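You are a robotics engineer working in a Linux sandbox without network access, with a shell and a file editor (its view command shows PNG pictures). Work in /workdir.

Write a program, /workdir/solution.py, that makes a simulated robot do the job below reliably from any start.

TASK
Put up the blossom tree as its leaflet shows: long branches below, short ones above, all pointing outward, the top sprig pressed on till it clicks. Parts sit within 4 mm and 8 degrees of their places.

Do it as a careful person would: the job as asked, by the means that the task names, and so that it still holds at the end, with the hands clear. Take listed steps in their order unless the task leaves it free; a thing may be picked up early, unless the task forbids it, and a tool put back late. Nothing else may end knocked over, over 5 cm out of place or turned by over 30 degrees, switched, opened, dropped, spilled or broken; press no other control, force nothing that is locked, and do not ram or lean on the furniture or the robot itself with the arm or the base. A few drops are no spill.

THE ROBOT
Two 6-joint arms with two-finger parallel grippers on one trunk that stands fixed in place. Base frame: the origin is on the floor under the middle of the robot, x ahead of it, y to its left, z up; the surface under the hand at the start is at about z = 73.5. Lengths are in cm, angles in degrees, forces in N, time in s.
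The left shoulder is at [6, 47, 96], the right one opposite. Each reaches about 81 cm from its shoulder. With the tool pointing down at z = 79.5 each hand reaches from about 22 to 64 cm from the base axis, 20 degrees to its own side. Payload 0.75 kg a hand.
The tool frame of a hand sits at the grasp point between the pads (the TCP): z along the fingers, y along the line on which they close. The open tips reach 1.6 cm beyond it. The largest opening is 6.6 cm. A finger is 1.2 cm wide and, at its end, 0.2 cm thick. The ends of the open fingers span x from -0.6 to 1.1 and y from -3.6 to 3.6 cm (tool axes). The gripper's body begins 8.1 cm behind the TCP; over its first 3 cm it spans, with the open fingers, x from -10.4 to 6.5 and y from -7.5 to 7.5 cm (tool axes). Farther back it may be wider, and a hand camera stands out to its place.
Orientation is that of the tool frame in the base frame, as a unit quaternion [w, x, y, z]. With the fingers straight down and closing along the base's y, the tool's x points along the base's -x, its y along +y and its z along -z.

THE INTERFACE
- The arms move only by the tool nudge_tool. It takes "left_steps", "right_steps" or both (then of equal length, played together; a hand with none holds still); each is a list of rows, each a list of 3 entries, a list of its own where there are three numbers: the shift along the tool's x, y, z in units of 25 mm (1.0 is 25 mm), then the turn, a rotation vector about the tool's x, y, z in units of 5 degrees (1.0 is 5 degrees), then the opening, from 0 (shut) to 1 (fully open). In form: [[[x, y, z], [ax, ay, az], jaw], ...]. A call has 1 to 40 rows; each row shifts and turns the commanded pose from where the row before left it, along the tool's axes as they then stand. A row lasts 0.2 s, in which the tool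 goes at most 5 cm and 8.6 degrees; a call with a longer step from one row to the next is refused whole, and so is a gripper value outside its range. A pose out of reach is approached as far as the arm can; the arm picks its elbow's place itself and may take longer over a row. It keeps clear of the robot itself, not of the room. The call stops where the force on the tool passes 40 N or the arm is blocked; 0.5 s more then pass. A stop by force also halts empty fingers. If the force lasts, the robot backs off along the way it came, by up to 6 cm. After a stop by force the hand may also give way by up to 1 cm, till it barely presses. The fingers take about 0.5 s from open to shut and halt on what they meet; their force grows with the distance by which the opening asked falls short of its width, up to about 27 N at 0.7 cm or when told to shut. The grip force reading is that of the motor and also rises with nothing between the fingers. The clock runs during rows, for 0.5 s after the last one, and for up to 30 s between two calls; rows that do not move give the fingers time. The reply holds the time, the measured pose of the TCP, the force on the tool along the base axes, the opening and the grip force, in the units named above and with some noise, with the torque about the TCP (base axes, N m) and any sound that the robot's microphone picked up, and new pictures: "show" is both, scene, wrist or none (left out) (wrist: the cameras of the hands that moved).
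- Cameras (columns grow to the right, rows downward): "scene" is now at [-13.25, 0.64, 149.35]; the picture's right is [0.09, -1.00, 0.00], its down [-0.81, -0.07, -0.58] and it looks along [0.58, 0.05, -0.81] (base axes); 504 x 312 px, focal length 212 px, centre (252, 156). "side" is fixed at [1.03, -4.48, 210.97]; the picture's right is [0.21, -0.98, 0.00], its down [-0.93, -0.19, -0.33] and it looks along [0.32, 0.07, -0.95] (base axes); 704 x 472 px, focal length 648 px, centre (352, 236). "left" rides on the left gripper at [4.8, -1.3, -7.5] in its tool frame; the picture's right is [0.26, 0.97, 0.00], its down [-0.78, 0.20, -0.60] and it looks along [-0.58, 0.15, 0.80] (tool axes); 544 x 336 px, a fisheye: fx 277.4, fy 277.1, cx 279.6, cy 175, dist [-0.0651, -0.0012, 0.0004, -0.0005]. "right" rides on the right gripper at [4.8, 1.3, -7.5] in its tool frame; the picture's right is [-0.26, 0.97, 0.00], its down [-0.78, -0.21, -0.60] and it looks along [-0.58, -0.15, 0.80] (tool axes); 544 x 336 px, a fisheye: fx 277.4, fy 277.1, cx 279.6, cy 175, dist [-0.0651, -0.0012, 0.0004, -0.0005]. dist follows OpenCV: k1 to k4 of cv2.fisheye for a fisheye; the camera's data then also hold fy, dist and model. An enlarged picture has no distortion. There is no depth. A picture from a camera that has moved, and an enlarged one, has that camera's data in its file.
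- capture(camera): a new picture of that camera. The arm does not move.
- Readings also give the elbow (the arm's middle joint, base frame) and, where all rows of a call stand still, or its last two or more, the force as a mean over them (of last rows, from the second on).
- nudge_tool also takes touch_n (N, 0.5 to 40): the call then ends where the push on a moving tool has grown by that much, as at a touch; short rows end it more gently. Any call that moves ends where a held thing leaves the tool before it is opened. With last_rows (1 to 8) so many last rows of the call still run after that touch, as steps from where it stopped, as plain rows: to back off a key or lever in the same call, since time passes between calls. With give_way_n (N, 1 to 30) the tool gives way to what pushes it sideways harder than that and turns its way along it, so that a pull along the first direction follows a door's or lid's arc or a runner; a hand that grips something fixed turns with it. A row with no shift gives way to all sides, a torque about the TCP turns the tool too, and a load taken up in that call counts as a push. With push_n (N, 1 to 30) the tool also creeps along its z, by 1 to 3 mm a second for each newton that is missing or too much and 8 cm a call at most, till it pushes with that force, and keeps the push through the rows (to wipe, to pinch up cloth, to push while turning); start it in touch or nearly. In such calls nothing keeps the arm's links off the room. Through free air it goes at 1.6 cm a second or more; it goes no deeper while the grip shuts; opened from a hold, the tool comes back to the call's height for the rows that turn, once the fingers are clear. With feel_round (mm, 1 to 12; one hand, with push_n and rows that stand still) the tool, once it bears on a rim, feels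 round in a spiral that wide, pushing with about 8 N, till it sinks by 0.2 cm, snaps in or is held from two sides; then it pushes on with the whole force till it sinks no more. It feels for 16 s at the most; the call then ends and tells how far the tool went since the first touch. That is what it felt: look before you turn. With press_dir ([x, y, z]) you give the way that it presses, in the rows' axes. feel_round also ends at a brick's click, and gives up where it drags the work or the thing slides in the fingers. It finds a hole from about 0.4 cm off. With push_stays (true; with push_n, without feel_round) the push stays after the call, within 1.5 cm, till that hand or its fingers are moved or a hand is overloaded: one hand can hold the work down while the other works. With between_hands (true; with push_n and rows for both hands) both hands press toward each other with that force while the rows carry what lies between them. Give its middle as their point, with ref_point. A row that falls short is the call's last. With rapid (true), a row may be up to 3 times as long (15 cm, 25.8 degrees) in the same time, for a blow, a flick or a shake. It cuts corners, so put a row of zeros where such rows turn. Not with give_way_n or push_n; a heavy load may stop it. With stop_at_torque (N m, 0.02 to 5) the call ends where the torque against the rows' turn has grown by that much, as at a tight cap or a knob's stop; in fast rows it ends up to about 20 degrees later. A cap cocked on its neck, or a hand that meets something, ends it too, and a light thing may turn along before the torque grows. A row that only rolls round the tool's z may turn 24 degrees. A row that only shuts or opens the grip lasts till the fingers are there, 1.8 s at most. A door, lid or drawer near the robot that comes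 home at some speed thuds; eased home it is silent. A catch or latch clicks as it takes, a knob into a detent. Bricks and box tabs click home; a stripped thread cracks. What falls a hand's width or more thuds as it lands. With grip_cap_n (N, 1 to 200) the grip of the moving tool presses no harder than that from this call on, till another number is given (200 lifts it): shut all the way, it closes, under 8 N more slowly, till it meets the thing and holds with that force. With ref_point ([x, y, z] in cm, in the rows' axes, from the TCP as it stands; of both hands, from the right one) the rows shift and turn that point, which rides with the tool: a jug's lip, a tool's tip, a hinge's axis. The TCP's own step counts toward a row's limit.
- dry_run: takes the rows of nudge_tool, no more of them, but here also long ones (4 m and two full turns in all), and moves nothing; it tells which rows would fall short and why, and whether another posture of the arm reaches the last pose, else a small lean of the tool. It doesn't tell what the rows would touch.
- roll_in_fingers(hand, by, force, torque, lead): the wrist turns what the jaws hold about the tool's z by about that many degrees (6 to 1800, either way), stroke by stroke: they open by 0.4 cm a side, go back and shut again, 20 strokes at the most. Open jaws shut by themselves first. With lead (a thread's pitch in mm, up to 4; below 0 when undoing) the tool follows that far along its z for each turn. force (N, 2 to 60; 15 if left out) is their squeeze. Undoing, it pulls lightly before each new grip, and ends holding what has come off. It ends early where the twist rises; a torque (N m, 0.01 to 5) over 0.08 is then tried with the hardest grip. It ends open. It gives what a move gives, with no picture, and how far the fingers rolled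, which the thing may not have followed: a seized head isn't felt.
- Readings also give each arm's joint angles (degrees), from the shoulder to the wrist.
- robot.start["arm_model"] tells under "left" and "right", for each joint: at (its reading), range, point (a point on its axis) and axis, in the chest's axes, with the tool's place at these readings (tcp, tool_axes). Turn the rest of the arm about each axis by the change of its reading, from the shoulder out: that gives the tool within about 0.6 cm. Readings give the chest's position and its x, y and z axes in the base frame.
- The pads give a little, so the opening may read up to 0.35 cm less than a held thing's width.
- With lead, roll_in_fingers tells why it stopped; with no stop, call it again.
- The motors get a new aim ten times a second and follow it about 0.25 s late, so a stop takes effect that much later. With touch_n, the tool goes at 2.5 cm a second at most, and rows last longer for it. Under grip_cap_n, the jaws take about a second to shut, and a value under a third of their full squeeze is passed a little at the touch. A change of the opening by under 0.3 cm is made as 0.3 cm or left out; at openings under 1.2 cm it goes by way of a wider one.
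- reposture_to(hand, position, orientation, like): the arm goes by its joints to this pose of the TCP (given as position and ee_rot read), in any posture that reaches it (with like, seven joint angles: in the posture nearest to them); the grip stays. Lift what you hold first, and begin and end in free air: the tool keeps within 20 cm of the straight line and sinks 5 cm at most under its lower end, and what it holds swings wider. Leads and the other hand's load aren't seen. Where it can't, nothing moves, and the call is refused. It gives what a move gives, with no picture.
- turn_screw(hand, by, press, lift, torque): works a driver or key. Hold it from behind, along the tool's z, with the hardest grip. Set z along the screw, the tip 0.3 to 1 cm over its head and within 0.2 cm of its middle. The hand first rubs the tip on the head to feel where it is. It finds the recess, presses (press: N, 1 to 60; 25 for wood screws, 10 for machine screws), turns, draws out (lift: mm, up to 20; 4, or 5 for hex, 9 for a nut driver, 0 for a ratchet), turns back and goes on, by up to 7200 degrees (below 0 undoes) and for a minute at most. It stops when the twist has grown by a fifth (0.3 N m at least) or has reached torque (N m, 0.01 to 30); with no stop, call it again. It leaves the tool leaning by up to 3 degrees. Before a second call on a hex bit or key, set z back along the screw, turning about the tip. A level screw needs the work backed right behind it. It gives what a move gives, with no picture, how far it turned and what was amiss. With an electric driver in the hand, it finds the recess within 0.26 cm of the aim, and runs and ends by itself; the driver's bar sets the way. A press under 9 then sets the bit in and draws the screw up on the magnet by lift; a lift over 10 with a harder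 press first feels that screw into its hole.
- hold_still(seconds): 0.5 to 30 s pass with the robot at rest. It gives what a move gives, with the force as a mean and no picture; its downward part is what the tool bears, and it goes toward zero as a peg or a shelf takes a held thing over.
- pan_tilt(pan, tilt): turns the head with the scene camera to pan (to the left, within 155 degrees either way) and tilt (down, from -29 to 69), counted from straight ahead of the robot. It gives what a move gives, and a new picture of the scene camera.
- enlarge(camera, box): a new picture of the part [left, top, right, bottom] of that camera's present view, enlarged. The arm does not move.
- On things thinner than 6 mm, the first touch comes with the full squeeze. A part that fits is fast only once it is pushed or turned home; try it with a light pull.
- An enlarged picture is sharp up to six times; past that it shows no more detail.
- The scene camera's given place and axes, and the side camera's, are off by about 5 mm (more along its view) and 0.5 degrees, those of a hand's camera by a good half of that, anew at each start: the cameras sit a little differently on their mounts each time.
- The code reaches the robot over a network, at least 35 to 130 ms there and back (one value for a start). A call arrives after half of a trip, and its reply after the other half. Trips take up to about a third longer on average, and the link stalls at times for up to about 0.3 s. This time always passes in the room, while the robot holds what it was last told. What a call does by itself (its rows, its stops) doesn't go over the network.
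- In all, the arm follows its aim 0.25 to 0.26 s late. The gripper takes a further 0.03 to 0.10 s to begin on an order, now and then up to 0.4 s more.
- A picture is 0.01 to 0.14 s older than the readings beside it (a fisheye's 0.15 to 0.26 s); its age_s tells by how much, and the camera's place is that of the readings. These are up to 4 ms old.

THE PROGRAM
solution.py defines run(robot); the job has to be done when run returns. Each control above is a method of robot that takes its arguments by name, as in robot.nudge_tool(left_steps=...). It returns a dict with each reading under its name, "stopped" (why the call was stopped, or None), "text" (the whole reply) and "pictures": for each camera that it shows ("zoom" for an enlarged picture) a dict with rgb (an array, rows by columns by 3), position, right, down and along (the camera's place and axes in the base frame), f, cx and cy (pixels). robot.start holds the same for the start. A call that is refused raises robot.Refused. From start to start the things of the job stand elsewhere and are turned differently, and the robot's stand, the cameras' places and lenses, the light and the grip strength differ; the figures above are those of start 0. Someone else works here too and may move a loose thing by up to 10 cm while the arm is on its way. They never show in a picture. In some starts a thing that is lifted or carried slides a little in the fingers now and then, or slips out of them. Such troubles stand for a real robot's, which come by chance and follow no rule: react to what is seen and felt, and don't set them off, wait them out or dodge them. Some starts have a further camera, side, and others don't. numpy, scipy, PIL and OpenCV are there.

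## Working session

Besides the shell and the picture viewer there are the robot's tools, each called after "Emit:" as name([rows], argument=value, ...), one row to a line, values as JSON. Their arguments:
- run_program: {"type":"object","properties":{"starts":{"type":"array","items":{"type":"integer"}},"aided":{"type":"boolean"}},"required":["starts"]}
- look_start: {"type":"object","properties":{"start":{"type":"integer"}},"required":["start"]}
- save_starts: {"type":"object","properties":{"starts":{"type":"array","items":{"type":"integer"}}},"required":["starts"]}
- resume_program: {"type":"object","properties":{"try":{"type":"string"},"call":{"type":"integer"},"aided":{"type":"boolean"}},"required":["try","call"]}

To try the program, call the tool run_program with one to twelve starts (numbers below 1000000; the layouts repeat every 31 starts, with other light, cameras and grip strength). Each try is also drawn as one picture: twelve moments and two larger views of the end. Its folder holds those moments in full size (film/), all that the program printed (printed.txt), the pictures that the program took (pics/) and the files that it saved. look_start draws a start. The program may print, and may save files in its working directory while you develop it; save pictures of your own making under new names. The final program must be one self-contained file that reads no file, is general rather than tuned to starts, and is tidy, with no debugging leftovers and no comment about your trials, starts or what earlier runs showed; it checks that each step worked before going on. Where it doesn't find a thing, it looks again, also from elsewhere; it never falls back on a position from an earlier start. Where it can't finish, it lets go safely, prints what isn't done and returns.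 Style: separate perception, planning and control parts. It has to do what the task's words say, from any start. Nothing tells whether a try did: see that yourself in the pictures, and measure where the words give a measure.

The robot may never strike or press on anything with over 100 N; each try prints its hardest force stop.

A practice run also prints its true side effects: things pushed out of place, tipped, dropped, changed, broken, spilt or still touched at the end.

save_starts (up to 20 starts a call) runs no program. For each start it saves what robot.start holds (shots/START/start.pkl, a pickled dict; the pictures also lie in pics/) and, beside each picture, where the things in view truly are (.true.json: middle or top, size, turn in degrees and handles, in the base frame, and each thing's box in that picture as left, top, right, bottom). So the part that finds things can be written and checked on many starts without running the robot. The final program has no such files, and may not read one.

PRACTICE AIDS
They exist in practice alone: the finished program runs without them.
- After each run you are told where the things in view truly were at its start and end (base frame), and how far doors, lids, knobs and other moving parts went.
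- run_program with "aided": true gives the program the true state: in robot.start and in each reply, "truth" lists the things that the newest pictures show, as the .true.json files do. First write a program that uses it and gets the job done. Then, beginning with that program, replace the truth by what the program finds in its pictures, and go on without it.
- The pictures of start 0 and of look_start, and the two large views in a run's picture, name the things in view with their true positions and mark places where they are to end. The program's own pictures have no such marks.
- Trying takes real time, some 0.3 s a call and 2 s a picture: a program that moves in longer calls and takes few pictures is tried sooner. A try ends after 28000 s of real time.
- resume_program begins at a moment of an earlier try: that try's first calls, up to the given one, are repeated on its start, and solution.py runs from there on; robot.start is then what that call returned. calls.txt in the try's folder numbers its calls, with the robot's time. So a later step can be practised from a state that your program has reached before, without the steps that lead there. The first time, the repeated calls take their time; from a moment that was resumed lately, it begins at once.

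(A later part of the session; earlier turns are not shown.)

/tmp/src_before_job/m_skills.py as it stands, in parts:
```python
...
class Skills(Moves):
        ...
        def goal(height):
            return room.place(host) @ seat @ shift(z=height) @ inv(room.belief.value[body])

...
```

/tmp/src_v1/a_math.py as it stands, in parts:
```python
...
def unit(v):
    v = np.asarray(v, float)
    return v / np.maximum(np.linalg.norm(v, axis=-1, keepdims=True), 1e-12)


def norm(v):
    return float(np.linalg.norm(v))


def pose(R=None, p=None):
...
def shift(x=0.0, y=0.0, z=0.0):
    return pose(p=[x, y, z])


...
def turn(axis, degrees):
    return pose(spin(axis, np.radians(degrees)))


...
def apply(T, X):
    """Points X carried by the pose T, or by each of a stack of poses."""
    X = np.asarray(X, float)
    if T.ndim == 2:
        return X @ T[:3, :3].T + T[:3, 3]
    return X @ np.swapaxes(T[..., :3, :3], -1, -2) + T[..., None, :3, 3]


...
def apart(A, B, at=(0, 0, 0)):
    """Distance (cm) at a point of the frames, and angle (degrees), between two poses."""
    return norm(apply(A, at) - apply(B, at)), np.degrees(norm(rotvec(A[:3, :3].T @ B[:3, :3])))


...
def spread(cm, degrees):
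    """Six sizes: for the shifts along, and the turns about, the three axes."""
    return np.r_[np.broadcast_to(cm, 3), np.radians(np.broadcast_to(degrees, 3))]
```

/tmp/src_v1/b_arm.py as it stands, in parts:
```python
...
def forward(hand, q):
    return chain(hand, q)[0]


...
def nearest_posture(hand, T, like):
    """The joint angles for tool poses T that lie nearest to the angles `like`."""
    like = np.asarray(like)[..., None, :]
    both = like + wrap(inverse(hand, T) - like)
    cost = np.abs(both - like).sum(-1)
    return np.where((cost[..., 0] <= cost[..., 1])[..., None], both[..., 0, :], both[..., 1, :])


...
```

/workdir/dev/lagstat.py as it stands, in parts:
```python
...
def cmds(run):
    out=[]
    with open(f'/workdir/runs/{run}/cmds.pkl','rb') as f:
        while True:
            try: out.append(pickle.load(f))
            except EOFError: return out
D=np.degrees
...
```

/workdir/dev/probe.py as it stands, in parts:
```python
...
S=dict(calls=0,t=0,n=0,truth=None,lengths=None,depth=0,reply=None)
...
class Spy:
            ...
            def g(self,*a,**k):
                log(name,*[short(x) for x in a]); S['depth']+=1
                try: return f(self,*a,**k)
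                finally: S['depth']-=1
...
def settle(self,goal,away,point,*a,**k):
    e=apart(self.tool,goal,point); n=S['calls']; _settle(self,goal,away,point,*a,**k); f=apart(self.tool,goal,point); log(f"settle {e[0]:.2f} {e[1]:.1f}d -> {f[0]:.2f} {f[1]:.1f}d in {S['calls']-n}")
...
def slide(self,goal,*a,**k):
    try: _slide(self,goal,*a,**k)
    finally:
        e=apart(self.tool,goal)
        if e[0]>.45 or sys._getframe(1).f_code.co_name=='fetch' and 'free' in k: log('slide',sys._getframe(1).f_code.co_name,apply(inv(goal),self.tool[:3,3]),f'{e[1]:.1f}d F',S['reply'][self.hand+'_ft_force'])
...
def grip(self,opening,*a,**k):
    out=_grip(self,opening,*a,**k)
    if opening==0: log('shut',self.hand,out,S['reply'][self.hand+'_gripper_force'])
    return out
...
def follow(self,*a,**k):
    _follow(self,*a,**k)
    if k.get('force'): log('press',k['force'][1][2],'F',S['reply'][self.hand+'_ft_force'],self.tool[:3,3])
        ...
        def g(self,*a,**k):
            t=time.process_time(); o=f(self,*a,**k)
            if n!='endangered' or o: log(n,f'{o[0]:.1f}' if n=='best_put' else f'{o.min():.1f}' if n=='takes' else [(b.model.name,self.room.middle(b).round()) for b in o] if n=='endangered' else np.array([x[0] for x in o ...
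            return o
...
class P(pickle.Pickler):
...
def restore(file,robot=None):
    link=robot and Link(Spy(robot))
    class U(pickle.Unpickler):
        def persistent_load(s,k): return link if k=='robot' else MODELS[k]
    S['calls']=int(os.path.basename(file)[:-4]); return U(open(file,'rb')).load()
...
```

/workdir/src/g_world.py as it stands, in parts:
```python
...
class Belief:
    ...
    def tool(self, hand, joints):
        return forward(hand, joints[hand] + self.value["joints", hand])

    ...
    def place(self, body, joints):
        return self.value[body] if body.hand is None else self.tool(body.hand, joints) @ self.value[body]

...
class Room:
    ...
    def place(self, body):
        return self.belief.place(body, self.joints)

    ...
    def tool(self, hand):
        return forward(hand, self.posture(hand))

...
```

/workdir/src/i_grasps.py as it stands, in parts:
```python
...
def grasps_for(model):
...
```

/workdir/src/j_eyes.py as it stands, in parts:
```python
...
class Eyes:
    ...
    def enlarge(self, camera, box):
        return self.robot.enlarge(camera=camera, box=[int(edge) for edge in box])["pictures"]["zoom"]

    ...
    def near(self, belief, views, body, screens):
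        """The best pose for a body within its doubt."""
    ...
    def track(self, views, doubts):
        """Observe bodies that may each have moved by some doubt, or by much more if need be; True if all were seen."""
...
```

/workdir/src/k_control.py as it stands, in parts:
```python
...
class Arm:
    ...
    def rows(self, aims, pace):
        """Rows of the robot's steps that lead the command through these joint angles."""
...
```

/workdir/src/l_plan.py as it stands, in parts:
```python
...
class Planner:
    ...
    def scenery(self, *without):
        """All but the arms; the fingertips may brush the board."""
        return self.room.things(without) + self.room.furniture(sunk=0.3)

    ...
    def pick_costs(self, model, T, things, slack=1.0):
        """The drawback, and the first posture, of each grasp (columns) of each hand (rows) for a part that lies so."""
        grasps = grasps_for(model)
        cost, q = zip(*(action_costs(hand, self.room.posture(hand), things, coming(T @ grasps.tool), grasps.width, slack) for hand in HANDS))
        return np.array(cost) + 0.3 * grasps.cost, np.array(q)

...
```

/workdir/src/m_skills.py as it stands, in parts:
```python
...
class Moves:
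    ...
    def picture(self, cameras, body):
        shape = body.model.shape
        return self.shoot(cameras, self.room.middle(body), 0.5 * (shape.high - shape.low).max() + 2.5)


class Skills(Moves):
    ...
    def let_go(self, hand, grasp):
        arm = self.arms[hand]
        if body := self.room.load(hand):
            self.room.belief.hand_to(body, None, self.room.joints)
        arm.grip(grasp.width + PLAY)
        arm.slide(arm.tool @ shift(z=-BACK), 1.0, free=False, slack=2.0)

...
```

Emit:
resume_program(try="021_start4", call=277, aided=true)

```text
start 4: the program ran to its end; ended at 792 s after 204 calls; force stops 0; side effects: none; picture: runs/022_start4/film.png
truly, at the start (base frame, cm): blue glazed pot middle [56.6, -32.9, 77.1], turned -120.0 degrees; tree trunk middle [43.1, -8.2, 82.9], turned -89.0 degrees; long branch middle [37.1, 8.0, 75.4], turned -99.0 degrees; long branch middle [50.0, 11.8, 78.8], turned 91.0 degrees; long branch middle [59.2, 12.0, 78.8], turned 91.0 degrees; long branch middle [68.4, 12.1, 78.8], turned 91.0 degrees; short branch middle [41.3, -20.3, 75.8], turned 41.0 degrees; short branch middle [42.0, -39.6, 75.5], turned -114.0 degrees; short branch middle [76.1, -33.9, 76.0], turned 105.0 degrees; top sprig middle [51.2, -16.2, 75.5], turned 180.0 degrees
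truly, at the end (base frame, cm): blue glazed pot middle [56.6, -32.8, 77.1], turned -120.0 degrees; tree trunk middle [56.6, -32.8, 85.0], turned -120.0 degrees; long branch middle [53.9, -22.8, 87.4], turned 105.0 degrees; long branch middle [59.4, -42.9, 87.2], turned -75.0 degrees; long branch middle [46.6, -35.6, 86.6], turned -165.0 degrees; long branch middle [73.0, 10.3, 77.1], turned 85.0 degrees; short branch middle [41.3, -20.3, 75.8], turned 42.0 degrees; short branch middle [42.0, -39.6, 75.5], turned -114.0 degrees; short branch middle [51.0, -4.1, 76.4], turned 74.0 degrees; top sprig middle [51.1, -16.1, 75.5], turned 180.0 degrees; blossom tree work board middle [66.5, -7.8, 75.4], turned -89.0 degrees; blossom tree leaflet middle [86.4, -7.5, 87.7], turned -89.0 degrees
truly, parts that move: red gift box left front ear turns from 90 (shut) to 0 (open) degrees: -0 at the start, -0 to -0 on the way, -0 at the end; red gift box front wall turns from 90 (shut) to 0 (open) degrees: 0 at the start, 0 to 0 on the way, 0 at the end; red gift box right front ear turns from 90 (shut) to 0 (open) degrees: -0 at the start, -0 to -0 on the way, -0 at the end
site 3 vert 0.81 tool z in part [-0.09 -0.82 -0.57] cost 5.8
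  cage 0 w 1.28 | hand 0.41 part [0.1 0.  0.1] F [12. -8. -7.] | hand 1.00 part [ 0.2 -0.2  0.7] F [10. -8. -7.] back [0. 0. 0.]
  under 8 w 0.82 | hand 0.04 part [-0.1  0.   0.2] F [ 15. -12.  -6.] | hand 0.06 part [-0.2  0.1  0.2] F [ 16. -13.  -9.] back [-0.1  0.1  0. ]
  wobble 8 w 0.93 | hand 0.49 part [0.  0.  0.5] F [10. -7. -4.] | hand 1.48 part [0.2 0.1 1.4] F [ 7. -6. -4.] back [0.2 0.1 0.8]
  wobble 20 w 0.86 | hand 0.75 part [0.1 0.1 0.9] F [ 9. -8. -5.] | hand 1.21 part [0.  0.2 1.3] F [ 9. -7. -4.] back [ 4.5 -2.  -2.5]
  rock 200 w 0.0 | hand 0.34 part [0. 0. 0.] F [12. -9. -7.] | hand 1.24 part [0. 0. 0.] F [11. -8. -5.] back [0. 0. 0.]
  lean 3 w 0.0 | hand 0.33 part [0. 0. 0.] F [11. -9. -5.] | hand 0.89 part [0. 0. 0.] F [10. -7. -6.] back [0. 0. 0.]
  leanfirst 14 w 0.0 | hand 0.00 part [0. 0. 0.] F [ 9. -7. -6.] | hand 0.69 part [0. 0. 0.] F [ 8. -6. -6.] back [0. 0. 0.]
site 2 vert 0.79 tool z in part [-0.21 -0.77 -0.6 ] cost 5.5
  cage 0 w 1.41 | hand 0.29 part [0. 0. 0.] F [ 8. -8. -6.] | hand 1.12 part [0. 0. 0.] F [ 7. -6. -5.] back [0. 0. 0.]
  setback under the left arm can't reach that far
  wobble 8 w 0.0 | hand 0.40 part [0. 0. 0.] F [-10.   3.   4.] | hand 0.92 part [0. 0. 0.] F [-9.  2.  4.] back [0. 0. 0.]
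  wobble 20 w 0.0 | hand 0.43 part [0. 0. 0.] F [-10.   2.   4.] | hand 1.00 part [0. 0. 0.] F [-10.   2.   4.] back [0. 0. 0.]
  rock 200 w 0.0 | hand 0.44 part [0. 0. 0.] F [-10.   3.   2.] | hand 1.01 part [0. 0. 0.] F [-9.  2.  3.] back [0. 0. 0.]
  lean 3 w 0.0 | hand 0.29 part [0. 0. 0.] F [-9.  1.  4.] | hand 0.51 part [0. 0. 0.] F [10. -4. -5.] back [0. 0. 0.]
  leanfirst 14 w 0.0 | hand -0.09 part [0. 0. 0.] F [10. -4. -6.] | hand 0.38 part [0. 0. 0.] F [10. -3. -5.] back [0. 0. 0.]
```

```bash
cd /workdir; cat > dev/exp4.py <<'E'
from probe import *
def run(robot):
    J=restore('/workdir/runs/021_start4/ck/277.pkl',robot); R,P=J.room,J.planner
    b=[p for p in R.parts if p.model is LONG][0]; g=grasps_for(LONG); hand='left'; arm=J.arms[hand]
    cost,q=P.pick_costs(LONG,R.place(b),P.scenery(b)); cost,q=cost[0],q[0]
    def truth():
        J.eyes.enlarge('scene',[100,50,400,300]); return np.array(min((t for t in S['truth'] if 'long' in t['name']),key=lambda t:norm(np.array(t['centre'])-[68.4,12.1,78.8]))['centre'])
    def path(Ts):
        p=[arm.q]
        for T in Ts: p.append(nearest_posture(hand,T,p[-1]))
        return p
    ks=[k for k in np.argsort(cost)[:8] if np.isfinite(cost[k])]; home=truth()
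    for k in ks:
        G=g.each[k]; print('site',G.site,'tool y',G.tool[:3,1],'z',G.tool[:3,2],'cost %.1f'%cost[k],np.degrees(q[k]).round())
        for cap,amp in ((8,1),(14,1)):
            try:
                arm.asked=G.width+PLAY; B0=R.place(b)
                J.go(hand,nearest_posture(hand,B0@G.tool@shift(z=-BACK),q[k]),arm.asked)
                J.eyes.track(J.picture([hand],b),{b:spread(.2,1.5)}); B0=R.place(b); goal=B0@G.tool
                arm.slide(goal@shift(z=-2.4)); arm.settle(goal@shift(z=-2.4),-goal[:3,2],apply(inv(G.tool),G.point),.2); arm.slide(goal,free=False,slack=.8)
                t0=truth(); w=arm.grip(0,cap)
                T0=arm.tool; txt=f'  {cap} w {w} d0 {t0-home}'
                radial=unit((T0[:3,3]-SHOULDER[hand])*[1,1,0])
                def at(h,tilt=0,out=0): return pose(p=out*radial)@B0@shift(z=h-1)@turn(1,tilt)@shift(z=1)@inv(B0)@T0
                def wob(h0,h1):
                    ts=np.linspace(0,1,25)[1:]
                    arm.follow(path([at(h0+(h1-h0)*t,2+3*amp*np.sin(4*np.pi*t),.25*amp*np.sin(6*np.pi*t)) for t in ts]),rest=2,free=False)
                for h0,h1 in ((0,.7),(.7,1.2),(1.2,1.7)):
                    wob(h0,h1); d=truth()-t0
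                    txt+=f' | {arm.tool[2,3]-T0[2,3]:.2f} {d[2]:.1f} F {np.round(S["reply"]["left_ft_force"]).astype(int)}'
                    if d[2]>.7: break
                wob(h1,-.3); 
                if truth()[2]-home[2]>.25: wob(-.3,-.9)
                J.let_go(hand,G); print(txt,'back',truth()-home)
                if norm(truth()-home)>2: return
            except Setback as e:
                print('  setback',e); J.let_go(hand,G)
E
```

```text
(no output)
```

Emit:
resume_program(try="021_start4", call=277, aided=true)

```text
start 4: the program ran to its end; ended at 979 s after 240 calls; force stops 0; side effects: none; picture: runs/023_start4/film.png
truly, at the start (base frame, cm): blue glazed pot middle [56.6, -32.9, 77.1], turned -120.0 degrees; tree trunk middle [43.1, -8.2, 82.9], turned -89.0 degrees; long branch middle [37.1, 8.0, 75.4], turned -99.0 degrees; long branch middle [50.0, 11.8, 78.8], turned 91.0 degrees; long branch middle [59.2, 12.0, 78.8], turned 91.0 degrees; long branch middle [68.4, 12.1, 78.8], turned 91.0 degrees; short branch middle [41.3, -20.3, 75.8], turned 41.0 degrees; short branch middle [42.0, -39.6, 75.5], turned -114.0 degrees; short branch middle [76.1, -33.9, 76.0], turned 105.0 degrees; top sprig middle [51.2, -16.2, 75.5], turned 180.0 degrees
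truly, at the end (base frame, cm): blue glazed pot middle [56.6, -32.5, 77.1], turned -119.0 degrees; tree trunk middle [56.5, -32.5, 85.0], turned -119.0 degrees; long branch middle [53.7, -22.5, 87.4], turned 106.0 degrees; long branch middle [59.4, -42.6, 87.2], turned -74.0 degrees; long branch middle [46.5, -35.4, 86.6], turned -164.0 degrees; long branch middle [68.8, 13.7, 77.4], turned 120.0 degrees; short branch middle [41.0, -20.2, 75.8], turned 42.0 degrees; short branch middle [42.0, -39.6, 75.5], turned -114.0 degrees; short branch middle [50.5, -3.9, 76.4], turned 75.0 degrees; top sprig middle [50.8, -15.9, 75.5], turned -180.0 degrees; blossom tree work board middle [66.1, -7.3, 75.4], turned -88.0 degrees; blossom tree leaflet middle [86.0, -6.8, 87.7], turned -88.0 degrees; gift box work board middle [69.5, 7.0, 42.9], turned -90.0 degrees; red gift box left front ear middle [43.6, 18.5, 43.5], turned to -0.0 degrees (shut 90.0, open 0.0); red gift box front wall middle [43.4, 7.0, 43.5], turned to 0.0 degrees (shut 90.0, open 0.0)
truly, parts that move: red gift box front wall turns from 90 (shut) to 0 (open) degrees: 0 at the start, 0 to 0 on the way, 0 at the end; red gift box left front ear turns from 90 (shut) to 0 (open) degrees: -0 at the start, -0 to -0 on the way, -0 at the end
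site -1 tool y [ 0.72  0.27 -0.64] z [ 0.04 -0.93 -0.36] cost 3.4 [ 41.  57.  71.  77. -42. -10.]
  8 w 4.24 d0 [0. 0. 0.] | 0.18 0.4 F [10 -8 -7] | 0.57 0.8 F [10 -9 -7] back [0. 0. 0.]
  14 w 4.21 d0 [0. 0. 0.] | 0.33 0.5 F [ 8 -7 -5] | 0.59 0.8 F [ 13 -10  -8] back [0. 0. 0.]
site -1 tool y [ 0.72  0.27 -0.64] z [ 0.04 -0.93 -0.36] cost 3.4 [ 41.  57.  71.  77. -42. -10.]
  8 w 4.24 d0 [0. 0. 0.] | 0.33 0.4 F [11 -9 -7] | 0.68 0.8 F [10 -8 -6] back [0. 0. 0.]
  14 w 4.21 d0 [0. 0. 0.] | 0.19 0.4 F [10 -9 -6] | 0.59 0.8 F [ 9 -9 -7] back [0. 0. 0.]
site -1 tool y [ 0.53  0.34 -0.78] z [-0.15 -0.86 -0.49] cost 3.8 [ 35.  52.  75.  73. -24.   4.]
  8 w 3.82 d0 [0. 0. 0.] | 0.11 0.3 F [ 3 -2  0] | 0.68 0.8 F [ 2 -2  0] back [-0.2  0.1  0.3]
  14 w 3.73 d0 [-0.2  0.1  0.3] | -0.03 0.2 F [0 0 1] | 0.45 0.7 F [ 5 -4  0] back [-0.2  0.1  0. ]
site -1 tool y [ 0.53  0.34 -0.78] z [-0.15 -0.86 -0.49] cost 3.8 [ 35.  52.  75.  73. -24.   4.]
  8 w 3.76 d0 [-0.2  0.1  0. ] | -0.01 0.2 F [ 5 -4  0] | 0.70 0.9 F [ 1 -2  2] back [-0.4  0.2  0.1]
  14 w 3.73 d0 [-0.4  0.2  0.1] | -0.10 0.1 F [ 2 -3  0] | 0.49 0.7 F [ 4 -4 -1] | 1.13 1.4 F [ 1 -4  1] back [-0.6  0.4  0. ]
site -1 tool y [ 0.14 -0.89  0.44] z [-0.61 -0.43 -0.67] cost 3.8 [  19.   53.   62. -126.  -33.   70.]
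  8 w 5.42 d0 [-0.6  0.4  0. ] | 0.28 0.4 F [-2  0  3] | 0.51 0.6 F [-3  2  1] | 1.14 1.3 F [-3  0  1] back [-0.5  0.4  0. ]
  setback the left arm stopped: stopped in row 10 (left hand): the held thing left the tool; the commanded pose is now the measured one
site -1 tool y [ 0.14 -0.89  0.44] z [-0.61 -0.43 -0.67] cost 3.8 [  19.   53.   62. -126.  -33.   70.]
  8 w 5.39 d0 [-0.6  0.4  0. ] | 0.01 0.2 F [-1  1  1] | 0.25 0.4 F [ 2 -2 -1] | 0.59 0.7 F [ 3 -1 -1] back [-0.5  0.4  0. ]
  setback the left arm stopped: stopped in row 20 (left hand): the held thing left the tool; the commanded pose is now the measured one
site -1 tool y [ 0.53  0.34 -0.78] z [-0.15 -0.86 -0.49] cost 3.8 [ 36.  50.  78.  71. -24.   7.]
  8 w 4.02 d0 [-0.5  0.4  0.2] | -0.06 0.1 F [ 3 -4  0] | 0.55 0.7 F [ 2 -2  0] back [-0.7  0.5  0.7]
  14 w 3.98 d0 [-0.7  0.5  0.7] | 0.15 0.1 F [ 4 -4  0] | 0.53 0.5 F [-3 -1  2] | 1.44 1.4 F [ 1 -1  3] back [ 0.4  1.6 -1.4]
```

```bash
cd /workdir; sed -i 's/ks=\[k for k in np.argsort(cost)\[:8\]/ks=[k for k in np.argsort(cost[:g.firm])[:7]/' dev/exp4.py; grep -n "ks=" dev/exp4.py; cat solution.py
```

```text
12:    ks=[k for k in np.argsort(cost[:g.firm])[:7] if np.isfinite(cost[k])]; home=truth()
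import sys; sys.path[:0]=['/workdir/dev','/workdir/src']
from exp4 import run
```

Emit:
resume_program(try="021_start4", call=277, aided=true)

```text
start 4: the program ran to its end; ended at 806 s after 142 calls; force stops 0; side effects: none; picture: runs/024_start4/film.png
truly, at the start (base frame, cm): blue glazed pot middle [56.6, -32.9, 77.1], turned -120.0 degrees; tree trunk middle [43.1, -8.2, 82.9], turned -89.0 degrees; long branch middle [37.1, 8.0, 75.4], turned -99.0 degrees; long branch middle [50.0, 11.8, 78.8], turned 91.0 degrees; long branch middle [59.2, 12.0, 78.8], turned 91.0 degrees; long branch middle [68.4, 12.1, 78.8], turned 91.0 degrees; short branch middle [41.3, -20.3, 75.8], turned 41.0 degrees; short branch middle [42.0, -39.6, 75.5], turned -114.0 degrees; short branch middle [76.1, -33.9, 76.0], turned 105.0 degrees; top sprig middle [51.2, -16.2, 75.5], turned 180.0 degrees
truly, at the end (base frame, cm): blue glazed pot middle [56.8, -33.0, 77.1], turned -120.0 degrees; tree trunk middle [56.8, -33.0, 85.0], turned -121.0 degrees; long branch middle [54.2, -23.0, 87.4], turned 104.0 degrees; long branch middle [59.4, -43.1, 87.2], turned -76.0 degrees; long branch middle [46.7, -35.7, 86.6], turned -166.0 degrees; long branch middle [68.9, 11.9, 78.8], turned 90.0 degrees; short branch middle [41.6, -20.4, 75.8], turned 41.0 degrees; short branch middle [42.0, -39.6, 75.5], turned -114.0 degrees; short branch middle [51.5, -4.3, 76.4], turned 74.0 degrees; top sprig middle [51.5, -16.3, 75.5], turned 179.0 degrees; blossom tree work board middle [67.0, -8.1, 75.4], turned -90.0 degrees; blossom tree leaflet middle [86.8, -7.9, 87.7], turned -90.0 degrees; gift box work board middle [69.5, 7.0, 42.9], turned -90.0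 degrees; red gift box front wall middle [43.4, 7.0, 43.5], turned to 0.0 degrees (shut 90.0, open 0.0); red gift box left front ear middle [43.6, 18.5, 43.5], turned to -0.0 degrees (shut 90.0, open 0.0)
truly, parts that move: red gift box front wall turns from 90 (shut) to 0 (open) degrees: 0 at the start, 0 to 0 on the way, 0 at the end; red gift box left front ear turns from 90 (shut) to 0 (open) degrees: -0 at the start, -0 to -0 on the way, -0 at the end; red gift box right front ear turns from 90 (shut) to 0 (open) degrees: -0 at the start, -0 to -0 on the way, -0 at the end
site 2 tool y [-0.07 -0.6   0.79] z [-0.21 -0.77 -0.6 ] cost 5.5 [ 38.  56.  64. -67.  20.  -4.]
  8 w 0.98 d0 [0. 0. 0.] | 0.43 0.4 F [ 8 -8 -6] | 0.76 0.6 F [ 9 -8 -6] | 1.59 1.5 F [ 7 -6 -4] back [0. 0. 0.]
  14 w 0.93 d0 [0. 0. 0.] | 0.31 0.4 F [ 5 -7 -5] | 0.91 1.0 F [ 6 -6 -5] back [ 0.1 -0.1  0. ]
site 2 tool y [ 0.07  0.6  -0.79] z [-0.21 -0.77 -0.6 ] cost 5.5 [ 38.  56.  64. 113. -20.  -4.]
  8 w 1.7 d0 [ 0.2 -0.2  0.2] | 0.80 -0.2 F [ 7 -8 -5] | 0.92 -0.2 F [ 9 -9 -6] | 1.31 -0.2 F [ 10 -10  -5] back [ 0.1 -0.1  0. ]
  14 w 0.94 d0 [ 0.1 -0.1  0. ] | 0.44 0.6 F [ 6 -6 -5] | 0.85 1.0 F [ 9 -8 -5] back [ 0.3 -0.1  0. ]
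site 3 tool y [-0.27 -0.53  0.81] z [-0.09 -0.82 -0.57] cost 5.8 [ 40.  57.  63. -75.  29.  -7.]
  8 w 0.94 d0 [ 0.3 -0.1  0. ] | 0.57 0.6 F [ 9 -8 -4] | 1.02 0.9 F [ 9 -8 -5] back [ 0.2 -0.1  0. ]
  14 w 0.93 d0 [ 0.2 -0.1  0. ] | 0.63 0.8 F [ 7 -8 -4] back [ 0.6 -0.2  0.1]
site 3 tool y [ 0.27  0.53 -0.81] z [-0.09 -0.82 -0.57] cost 5.8 [ 40.  57.  63. 105. -29.  -7.]
  8 w 1.02 d0 [ 0.6 -0.2  0.1] | 0.26 0.3 F [10 -9 -8] | 0.69 0.6 F [ 5 -5 -6] | 1.22 1.1 F [ 11 -10  -6] back [ 0.4 -0.2  0.7]
  14 w 0.98 d0 [ 0.4 -0.2  0.7] | 0.13 0.3 F [ 8 -7 -5] | 0.91 1.0 F [ 9 -8 -5] back [ 0.5 -0.2  0. ]
```

```bash
cd /workdir; grep -B7 -A1 -E "no free way|did not get where|left the tool;.*$" runs/021_start13/log.txt | grep -v "^--" | cut -c1-160 | head -40; echo ======; grep -B4 -E "no free way" runs/021_start19/log.txt | cut -c1-160; echo =====; grep -B3 -E "did not get where" runs/021_start1/log.txt runs/021_start4/log.txt | cut -c14-170
```

```text
[227 427s]  measure long
[229 427s]   obs l:lo 16/18 s:lo 4/5 -> long 0.04cm 0.8d 
[229 427s] ---- step long cpu 80
[229 427s] seats [0. 0.]
[229 427s] best_put 3.0
[229 427s] takes 7.8
[229 427s] insert long  [38 54 49 39 31 46]
[230 430s]  !! nudge_tool stopped in row 8 (left hand): the held thing left the tool; the commanded pose is now the measured one 
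[230 430s]  SETBACK the left arm stopped: stopped in row 8 (left hand): the held thing left the tool; the commanded pose is now the measured one
[230 430s] stand_clear
[438 730s]  measure sprig
[440 730s]   obs l:sp 5/6 s:sp 0/0 -> sprig 0.09cm 1.5d 
[440 730s] ---- step sprig cpu 115
[440 730s] seats [0. 0. 0. 0.]
[440 730s] best_put inf
[440 730s] takes 5.7
[440 730s] hand_over sprig site0 [37 36 80 34 67 65] [ 58  44 108  -1 -60 -94]
[442 741s]  SETBACK the right arm finds no free way
[442 741s] stand_clear
[443 744s]  shut left 1.48 33.0
[443 744s]  retreat right
[443 744s]  retreat left
[443 744s]  park right
[444 747s]   SETBACK the right arm did not get where it was sent
[444 747s] stand_clear
======
[611 1136s] seats [0. 0. 0. 0.]
[611 1136s] takes 4.7
[611 1136s] hand_over sprig site0 [  51   31   80 -111  -25  -59] [ 34  28 129 140  77  50]
[611 1136s]  park left
[612 1141s]  SETBACK the right arm finds no free way
--
[613 1144s]  retreat left
[613 1144s]  retreat right
[613 1144s]  park left
[613 1144s]  park left
[613 1144s]  SETBACK the right arm finds no free way
--
[614 1149s]  retreat left
[614 1149s]  retreat right
[614 1149s]  park left
[614 1149s]  park left
[614 1149s]  SETBACK the right arm finds no free way
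--
[615 1153s]  retreat left
[615 1153s]  retreat right
[615 1153s]  park left
[615 1153s]  park left
[615 1153s]  SETBACK the right arm finds no free way
=====
t1/log.txt-[324 558s] ---- step long cpu 136
t1/log.txt-[324 558s] seats [0. 0. 0.]
t1/log.txt-[324 558s] pick_up long left site2 cost 8.2
t1/log.txt:[325 564s]  SETBACK the left arm did not get where it was sent

t1/log.txt-[718 1204s] takes 5.3
t1/log.txt-[718 1204s] hand_over short site0 [ 41  17 116 -81 -19 -11] [ 60  45 112   4 -75 127]
t1/log.txt-[718 1204s]  park right
t1/log.txt:[719 1209s]   SETBACK the right arm did not get where it was sent

t4/log.txt-[373 660s]  parts lo[69 12]/2 sure 5 of 5
t4/log.txt-[373 660s] seats [0.]
t4/log.txt-[373 660s] pick_up long left site3 cost 21.2
t4/log.txt:[374 672s]  SETBACK the left arm did not get where it was sent

t4/log.txt-[534 967s]  parts lo[68 13]/2? sure 4 of 5
t4/log.txt-[534 967s] ---- step long cpu 159
t4/log.txt-[534 967s] inspect long
t4/log.txt:[537 976s]  SETBACK the left arm did not get where it was sent
```

```bash
cd /workdir; cat dev/lagstat.py | head -12; cat src/b_arm.py; sed -n 60,120p src/c_shapes.py
```

```text
from probe import *
def cmds(run):
    out=[]
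    with open(f'/workdir/runs/{run}/cmds.pkl','rb') as f:
        while True:
            try: out.append(pickle.load(f))
            except EOFError: return out
D=np.degrees
if __name__=='__main__':
  rows=[]
  for run in sys.argv[1:]:
    for hand in HANDS:
from a_math import *

HANDS = ("left", "right")
OTHER = {"left": "right", "right": "left"}
SIDE = {"left": 1.0, "right": -1.0}
SHOULDER = {hand: np.array([6.0, 47.0 * SIDE[hand], 96.0]) for hand in HANDS}
UPPER_ARM, FOREARM, WRIST_TO_TCP, KINK = np.hypot(30, 5.96), 30.0, 19.97, np.arctan2(5.96, 30)
JOINT_LOW = np.radians([-171, -100, 24, -170, -100, -170])
JOINT_HIGH = np.radians([171, 68, 165, 170, 121, 170])
FULL_OPENING = 6.6


def chain(hand, q):
    """Tool pose, joint axes and points on them, for one or many sets of joint angles."""
    q, s = np.asarray(q, float), -SIDE[hand]
    A = spin(2, s * q[..., 0])
    B = A @ spin(1, q[..., 1] + q[..., 2])
    C = B @ spin(2, s * q[..., 3])
    R = C @ spin(1, q[..., 4]) @ spin(2, s * q[..., 5])
    elbow = SHOULDER[hand] + UPPER_ARM * (A @ spin(1, q[..., 1] + KINK))[..., 2]
    wrist = elbow + FOREARM * B[..., 2]
    T = np.zeros(q.shape[:-1] + (4, 4))
    T[..., :3, :3], T[..., :3, 3], T[..., 3, 3] = R, wrist + WRIST_TO_TCP * R[..., 2], 1
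    shoulder = np.broadcast_to(SHOULDER[hand], elbow.shape)
    axes = np.stack([s * A[..., 2], A[..., 1], A[..., 1], s * B[..., 2], C[..., 1], s * R[..., 2]], -2)
    return T, axes, np.stack([shoulder, shoulder, elbow, wrist, wrist, wrist], -2)


def forward(hand, q):
    return chain(hand, q)[0]


def jacobian(hand, q, point):
    """Shift of a point that rides on the tool, and turn of the tool, for each joint."""
    _, axes, points = chain(hand, q)
    return np.c_[np.cross(axes, point - points), axes].T


def inverse(hand, T):
    """Both wrist postures (axis -2) for one or many tool poses; out of reach, the elbow is straight."""
    s = -SIDE[hand]
    w = T[..., :3, 3] - WRIST_TO_TCP * T[..., :3, 2] - SHOULDER[hand]
    heading = np.arctan2(w[..., 1], w[..., 0])
    bend = np.arccos(np.clip(((w * w).sum(-1) - UPPER_ARM ** 2 - FOREARM ** 2) / (2 * UPPER_ARM * FOREARM), -1, 1))
    lean = (np.arctan2(np.hypot(w[..., 0], w[..., 1]), w[..., 2])
            - np.arctan2(FOREARM * np.sin(bend), UPPER_ARM + FOREARM * np.cos(bend)))
    M = np.swapaxes(spin(2, heading) @ spin(1, lean + bend), -1, -2) @ T[..., :3, :3]
    q = np.stack([s * heading, lean - KINK, bend + KINK, s * np.arctan2(M[..., 1, 2], M[..., 0, 2]),
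                  np.arccos(np.clip(M[..., 2, 2], -1, 1)), s * np.arctan2(M[..., 2, 1], -M[..., 2, 0])], -1)
    return np.stack([q, wrap(q * [1, 1, 1, 1, -1, 1] + [0, 0, 0, np.pi, 0, np.pi])], -2)


def nearest_posture(hand, T, like):
    """The joint angles for tool poses T that lie nearest to the angles `like`."""
    like = np.asarray(like)[..., None, :]
    both = like + wrap(inverse(hand, T) - like)
    cost = np.abs(both - like).sum(-1)
    return np.where((cost[..., 0] <= cost[..., 1])[..., None], both[..., 0, :], both[..., 1, :])


def in_range(q, degrees_over=0.0):
    return ((q > JOINT_LOW - np.radians(degrees_over)) & (q < JOINT_HIGH + np.radians(degrees_over))).all(-1)


def camera_mount(hand):
    """Where a hand's camera nominally sits in the tool frame."""
    s = SIDE[hand]
    return frame([4.8, -1.28 * s, -7.48], [-0.5776, 0.153 * s, 0.8018], [0.2566 * s, 0.9665, 0])
    """Balls carried by a pose, or by each of a stack of poses."""
    X = apply(T, balls[:, :3])
    return np.concatenate([X, np.broadcast_to(balls[:, 3:], X.shape[:-1] + (1,))], -1)


def clearance(things, balls, enough=3.0):
    """Least gap, up to `enough`, between the things (shape, pose) and each set of balls (last but one axis)."""
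    flat = np.ascontiguousarray(balls.reshape(-1, 4).T, dtype=np.float32)
    gap = np.full(flat.shape[1], enough, np.float32)
    for shape, T in things:
        middle = apply(T, shape.middle).astype(np.float32)
        reach = (np.abs(T[:3, :3]) @ (shape.high - shape.middle) + enough).astype(np.float32)
        near = np.flatnonzero(np.abs(flat[2] - middle[2]) - flat[3] < reach[2])
        for axis in (1, 0):
            near = near[np.abs(flat[axis, near] - middle[axis]) - flat[3, near] < reach[axis]]
        if len(near):
            gap[near] = np.minimum(gap[near], shape.distance(apply(inv(T), flat[:3, near].T)) - flat[3, near])
    return gap.reshape(balls.shape[:-1]).min(-1)


def in_sight(things, eyes, X, skip=1.3):
    """Whether nothing stands between each eye and each point; the last `skip` cm before a point don't count."""
    ray = eyes[..., None, :] - X
    length = np.linalg.norm(ray, axis=-1, keepdims=True)
    along = np.minimum(skip + np.cumsum(np.linspace(0, 1.5, 32))[:, None], length[..., None, :] - 1.6)
    points = X[..., None, :] + (ray / length)[..., None, :] * along
    return clearance(things, np.concatenate([points, np.zeros_like(along)], -1), 0.1) > 0.05


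@lru_cache(maxsize=None)
def gripper_shape(millimetres):
    """A hand in its tool frame, with the fingers that far apart."""
    pieces = [block([-0.1, 0, -8.4], [2.9, 7.6, 1.3], 0.8), block([-0.8, 0, -11.3], [3.0, 2.4, 2.0], 1.0),
              block([-8.0, 0, -11.3], [3.0, 2.7, 2.5], 1.2), block([-4.0, 0, -13.0], [3.0, 2.0, 1.5], 1.4),
              rod([0, 0, -15.5], [0, 0, -20], 3.8), rod([5.0, -1.4, -8.1], [5.0, 1.4, -8.1], 1.4), rod([4.6, 0, -9.3], [2.0, 0, -11.0], 1.6)]
    for side in (-1, 1):
        for z in (1.5, 1.2, 0.85, 0.4, -0.15, -0.85, -1.7, -2.7, -3.9):
            back = 1.6 - z
            radius = 0.1 + back / 6.3
            y, x = side * (millimetres / 20 + radius + 0.05 * max(-z, 0)), 0.6 + 0.35 * back - radius
            pieces.append(rod([-x, y, z], [x, y, z], radius))
        pieces.append(block([0, side * (millimetres / 20 + 1.3), -6.0], [2.0, 1.3, 1.3], 1.1))
    return Shape(pieces)


def gripper(opening):
    return gripper_shape(int(round(10 * opening)))


def arm_balls(hand, q):
    """Balls along the upper arm and the forearm."""
    points = chain(hand, q)[2]
    shoulder, elbow, wrist = (points[..., i:i + 1, :] for i in (0, 2, 3))
    X = np.concatenate([shoulder + (elbow - shoulder) * np.linspace(0.4, 1, 4)[:, None],
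                        elbow + (wrist - elbow) * np.linspace(0.15, 0.9, 7)[:, None]], -2)
    return np.concatenate([X, np.broadcast_to(np.r_[[6.5] * 4, [4.0] * 7][:, None], X.shape[:-1] + (1,))], -1)


def arm_shape(hand, q):
    _, _, points = chain(hand, q)
    return Shape([rod(0.6 * points[0] + 0.4 * points[2], points[2], 6.5), rod(points[2], points[3], 4.0)])
```

```bash
cd /workdir; cat > dev/d2.py <<'E'
from lagstat import *
for run,call in (('021_start1',325),('021_start1',719),('021_start4',374),('021_start4',537),('021_start13',444)):
    cs=cmds(run); i=[k for k,c in enumerate(cs) if c['call']==call][0]; c=cs[i]
    print(run,call,c['hand'],'aim0',D(c['aim0']).round(),'read0',D(c['read0']).round())
    for a in c['aims'][::2]: print('    ',D(a).round())
    print('   read',D(c['read']).round(),'miss',np.round(apart(forward(c['hand'],c['read']),forward(c['hand'],c['aims'][-1])),1),c['force'])
E
dev/py dev/d2.py
```

```text
021_start1 325 left aim0 [ 43.  36.  67.  10.  44. 155.] read0 [ 44.  38.  67.   9.  44. 156.]
     [ 43.  28.  61.   8.  57. 158.]
     [ 71.  21. 135.  72. -44.  69.]
   read [ 58.  26. 103.  36.   1. 117.] miss [19.1 44.9] [5.0, -6.0, -3.6]
021_start1 719 right aim0 [ 55.  48.  97. -14. -57.  10.] read0 [ 55.  50.  96. -14. -57.  11.]
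     [ 58.  39. 116. -18. -64. -10.]
     [ 57.  21. 118. -23. -66.  33.]
     [  3. -30. 109.  -2.  86.   1.]
   read [ 33.   1. 116. -27.  -1.  32.] miss [33.6 57.5] [0.4, -1.0, -2.9]
021_start4 374 left aim0 [ 46.  56.  54. 161. -32. -58.] read0 [ 45.  56.  56. 162. -32. -59.]
     [ 55.  28.  95. -55. -20. -51.]
     [ 39.  55.  63. -73.  28. -10.]
   read [ 48.  39.  84. -51.  -1. -46.] miss [20.7 40.2] [-2.7, 6.0, 4.4]
021_start4 537 left aim0 [ 18.  43.  83.  90.  43. -58.] read0 [ 18.  44.  84.  90.  43. -58.]
     [ 15.  30.  90.  82.  47. -48.]
     [ 46.  56.  62.  98. -24. -11.]
   read [ 35.  47.  74. 100.   1. -33.] miss [ 5.9 21.1] [-3.2, 3.8, 5.9]
021_start13 444 right aim0 [ 14.  48.  76. -93. -86. -23.] read0 [ 14.  48.  78. -93. -86. -23.]
     [  3. -30. 111.  -1.  89.   3.]
   read [  9.  12.  93. -60.  -1.   0.] miss [37.3 91.4] [7.1, 2.6, -1.8]
```

```bash
cd /workdir; cat > dev/d3.py <<'E'
from lagstat import *
import glob
out=[]
for run in sorted(os.path.basename(os.path.dirname(f)) for f in glob.glob('runs/0[12]*/cmds.pkl')):
    if run<'018': continue
    for c in cmds(run):
        A=np.r_[[c['aim0']],c['aims']]
        for a,b in zip(A[:-1],A[1:]):
            if a[4]*b[4]<0:
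                ok=np.abs(c['read']-A[-1]).max()<.3; stuck=not ok and abs(c['read'][4])<.1
                out.append((abs((b-a)[3]/(b-a)[4]),abs((b-a)[5]/(b-a)[4]),ok,stuck,D(a[3]+(b-a)[3]*a[4]/(a[4]-b[4]))))
out=np.array(out); print(len(out),'ok',out[:,2].sum(),'stuck',out[:,3].sum())
for lo,hi in ((0,.05),(.05,.15),(.15,.3),(.3,.6),(.6,1),(1,3)):
    m=(out[:,0]>=lo)&(out[:,0]<hi); print(lo,hi,m.sum(),'stuck',out[m,3].sum())
print(out[out[:,2]==0].round(2))
E
dev/py dev/d3.py; grep -n "^325 \|^719 " runs/021_start1/calls.txt | cut -c1-400; ls runs/021_start1
```

```text
144 ok 130.0 stuck 5.0
0 0.05 4 stuck 0.0
0.05 0.15 11 stuck 1.0
0.15 0.3 11 stuck 1.0
0.3 0.6 27 stuck 2.0
0.6 1 43 stuck 1.0
1 3 48 stuck 0.0
[[  1.15   1.5    0.     0.    70.4 ]
 [  1.34   1.67   0.     0.    72.75]
 [  1.31   1.04   0.     0.    73.22]
 [  1.03   0.65   0.     0.    86.29]
 [  0.79   0.28   0.     0.   104.65]
 [  0.77   0.42   0.     0.    82.43]
 [  1.06   0.86   0.     0.    81.69]
 [  1.34   1.02   0.     0.    67.39]
 [  0.76   0.23   0.     0.   101.38]
 [  0.63   0.89   0.     1.    43.94]
 [  0.14   0.21   0.     1.   -13.83]
 [  0.52   0.14   0.     1.   -47.61]
 [  0.37   0.85   0.     1.   -62.75]
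 [  0.22   0.53   0.     1.    92.14]]
325:325 563.6 s nudge_tool
719:719 1209.0 s nudge_tool
calls.txt
ck
cmds.pkl
dump
film
film.png
log.txt
ov
pics
printed.txt
solution.py
```

```bash
cd /workdir; cat > dev/d3.py <<'E'
from lagstat import *
import glob
out=[]
for run in sorted(os.path.basename(os.path.dirname(f)) for f in glob.glob('runs/0[12]*/cmds.pkl')):
    if run<'018': continue
    cs=cmds(run)
    for n,c in enumerate(cs):
        A=np.r_[[c['aim0']],c['aims']]
        for a,b in zip(A[:-1],A[1:]):
            if a[4]*b[4]<0:
                ok=np.abs(c['read']-A[-1]).max()<.3; stuck=not ok and abs(c['read'][4])<.1
                if not ok and not stuck: print(run,c['call'],len(A),D(A[-1]).round(),D(c['read']).round())
                arm=Arm.__new__(Arm); arm.hand,arm.aim,arm.asked=c['hand'],a,1; near=[]
                for pace in (1,.7):
                    k=len(arm.rows([b],pace)); near.append(np.abs(D(np.linspace(a[4],b[4],k+1))).min())
                out.append((*near,ok,stuck))
out=np.array(out); print(out[out[:,3]==1].round(2)); print(np.sort(out[out[:,2]==1,0]).round(1)[:40])
E
dev/py dev/d3.py
```

```text
018_start17 244 6 [  32.   40.   80.  -12.   41. -148.] [ 40.  39.  98.  98. -31.   7.]
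018_start17 247 4 [  22.   41.   79.   21.   39. -138.] [ 41.  36. 101. 114. -33.  -7.]
018_start17 250 6 [  26.   52.   57.   -8.   51. -157.] [ 42.  35. 100. 128. -39. -20.]
018_start17 256 6 [  27.   44.   71.    3.   52. -133.] [ 43.  33.  98. 148. -55. -35.]
018_start17 259 2 [13. 49. 72. 49. 70. -1.] [ 33.  38.  90. 114. -12. -25.]
018_start17 291 4 [19. 39. 88. 48. 45. 30.] [ 40.  37. 101. 100. -32.   7.]
018_start17 294 6 [  31.   52.   57.  -20.   63. -118.] [ 41.  34. 103. 116. -35.  -8.]
018_start17 297 6 [  28.   45.   70.  -10.   46. -153.] [ 42.  33. 101. 131. -43. -22.]
018_start17 300 4 [14. 42. 87. 52. 65. -7.] [ 43.  32. 100. 141. -50. -29.]
[[2.74 1.97 0.   1.  ]
 [1.56 1.69 0.   1.  ]
 [1.37 0.99 0.   1.  ]
 [0.88 0.48 0.   1.  ]
 [4.11 1.42 0.   1.  ]]
[0.  0.  0.1 0.1 0.2 0.2 0.2 0.2 0.2 0.2 0.2 0.2 0.2 0.3 0.3 0.3 0.3 0.3 0.3 0.3 0.4 0.4 0.4 0.4 0.4 0.5 0.5 0.6 0.7 0.7 0.8 0.8 0.8 0.8 0.8 0.8 0.8 0.8 0.9 0.9]
```

```bash
cd /workdir; sed -n '/^\[5[89][0-9] /,/^\[611 /p' runs/021_start19/log.txt | cut -c1-150 | tail -22;  sed -n '/^\[615 /,/^\[675 /p' runs/021_start19/log.txt | grep -v "settle\|seats\|retreat\|park"| cut -c1-150 | head -60; ls runs/021_start19/ck | sort -n | tail -12 | tr '\n' ' '
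```

```text
[584 1088s]  obs l:sh 7/7 r:sh 16/17 s:sh 2/3 l:tr 74/96 r:tr 36/40 s:tr 0/0 -> short 0.14cm 0.8d  trunk 0.04cm 0.1d 
[584 1088s]  offset [-0.31 -0.05  3.64] [-0.6 -0.5 -0.1] F [-2.8, -4.9, 1.4]
[584 1088s]  enter short 
[588 1091s]   obs l:sh 6/6 r:sh 14/17 s:sh 2/3 l:tr 66/86 r:tr 38/43 s:tr 0/0 -> short 0.03cm 0.2d  trunk 0.03cm 0.1d 
[588 1091s]   offset [-0.27 -0.01  2.83] [-0.2 -0.2 -0.3] F [-1.9, -4.6, 2.0]
[591 1096s]   settle 0.13 0.1d -> 0.06 0.3d in 2
[595 1098s]   obs l:sh 1/1 r:sh 13/15 s:sh 2/3 l:tr 40/56 r:tr 32/37 s:tr 7/12 -> short 0.02cm 0.2d  trunk 0.04cm 0.6d 
[595 1098s]   offset [ 0.01 -0.01  1.27] [0.  0.1 0.7] F [-2.6, -3.6, 2.2]
[595 1098s]  fix short 
[601 1104s]   obs l:tr 56/73 r:tr 34/39 s:tr 36/48 -> trunk 0.02cm 0.3d 
[601 1104s]   obs l:sh 4/4 r:sh 11/13 s:sh 11/12 -> short 0.11cm 1.7d 
[601 1104s]   offset [-0.05 -0.01  0.02] [-0.6  1.5  0.4] F None
[601 1104s] ---- step sprig cpu 212
[601 1104s] seats [0. 0. 0. 0.]
[601 1104s] pick_up sprig right site-1R cost 33.7
[604 1125s]  obs r:sp 10/11 -> sprig 0.09cm 0.5d 
[606 1129s]  settle 0.31 0.6d -> 0.18 0.4d in 1
[607 1130s]  slide fetch [ 0.04  0.23 -0.44] 0.4d F [-6.5, -4.3, 7.0]
[608 1134s]  shut right 3.78 8.6
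[609 1136s]  measure sprig
[611 1136s]   obs r:sp 6/11 s:sp 0/0 -> sprig LOST
[615 1153s]  shut right 3.75 9.5
[615 1153s]  SETBACK the right arm finds no free way
[615 1153s] stand_clear
[616 1158s]  shut right 3.75 9.4
[618 1176s] survey
[625 1177s]  obs s:po 76/95 -> pot 0.13cm 0.2d 
[625 1177s]  obs s:tr 74/101 -> trunk 0.07cm 0.4d 
[625 1177s]  parts sp[ 44 -31]/88? sure 0 of 1
[625 1177s] ---- step sprig cpu 234
[625 1177s] measure sprig
[627 1177s]  obs r:sp 6/12 s:sp 4/8 -> sprig LOST
[627 1177s]  obs r:sp 6/12 s:sp 5/8 -> sprig LOST
[629 1177s]  obs r:sp 4/11 s:sp 2/8 -> sprig LOST
[629 1177s]  obs r:sp 5/11 s:sp 4/8 -> sprig LOST
[633 1185s]  obs l:sp 3/7 r:sp 5/11 s:sp 3/8 -> sprig LOST
[633 1185s]  obs l:sp 3/7 r:sp 6/12 s:sp 4/8 -> sprig LOST
[635 1185s]  obs r:sp 7/12 s:sp 3/8 -> sprig LOST
[635 1185s]  obs r:sp 6/11 s:sp 3/8 -> sprig LOST
[635 1185s]  SETBACK the sprig can't be made out in the hand
[635 1185s] stand_clear
[636 1189s]  shut right 3.74 9.5
[638 1202s] survey
[645 1203s]  obs s:po 74/95 -> pot 0.04cm 0.1d 
[645 1203s]  obs s:tr 72/102 -> trunk 0.05cm 0.1d 
[645 1203s]  parts sp[ 63 -28]/80? sure 0 of 1
[645 1203s] ---- step sprig cpu 236
[645 1203s] measure sprig
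[647 1203s]  obs r:sp 5/11 s:sp 5/11 -> sprig LOST
[647 1203s]  obs r:sp 6/11 s:sp 5/11 -> sprig LOST
[649 1203s]  obs r:sp 5/11 s:sp 3/12 -> sprig LOST
[649 1203s]  obs r:sp 5/11 s:sp 5/11 -> sprig LOST
[651 1203s]  obs r:sp 6/11 s:sp 4/11 -> sprig LOST
[651 1203s]  obs r:sp 5/11 s:sp 5/12 -> sprig LOST
[653 1203s]  obs r:sp 3/11 s:sp 5/11 -> sprig LOST
[653 1203s]  obs r:sp 6/11 s:sp 4/12 -> sprig LOST
[653 1203s]  SETBACK the sprig can't be made out in the hand
[653 1203s] stand_clear
[654 1208s]  shut right 3.74 9.5
[655 1215s] survey
[662 1216s]  obs s:po 75/96 -> pot 0.03cm 0.1d 
[662 1216s]  obs s:tr 72/102 -> trunk 0.01cm 0.1d 
[662 1216s]  parts sp[ 49 -31]/88? sure 0 of 1
[662 1216s] ---- step sprig cpu 239
[662 1216s] measure sprig
[664 1216s]  obs r:sp 7/11 s:sp 4/10 -> sprig LOST
[664 1216s]  obs r:sp 4/11 s:sp 3/10 -> sprig LOST
[666 1216s]  obs r:sp 6/11 s:sp 5/9 -> sprig LOST
[666 1216s]  obs r:sp 5/11 s:sp 5/9 -> sprig LOST
[668 1216s]  obs r:sp 6/11 s:sp 5/9 -> sprig 1.11cm 12.1d 
[668 1216s] takes 4.7
[668 1216s] hand_over sprig site0 [ 46  31  84  85  23 152] [ 26  48  97 111 100 -88]
[672 1232s]  obs l:sp 1/6 r:sp 5/10 -> sprig LOST
[672 1232s]  obs l:sp 1/5 r:sp 6/8 -> sprig LOST
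[672 1232s]  SETBACK the sprig is not where it was
[672 1232s] stand_clear
[673 1235s]  shut right 3.74 9.2
[675 1248s] survey
543.pkl 569.pkl 577.pkl 601.pkl 611.pkl 625.pkl 645.pkl 662.pkl 682.pkl 688.pkl 701.pkl 734.pkl 
```

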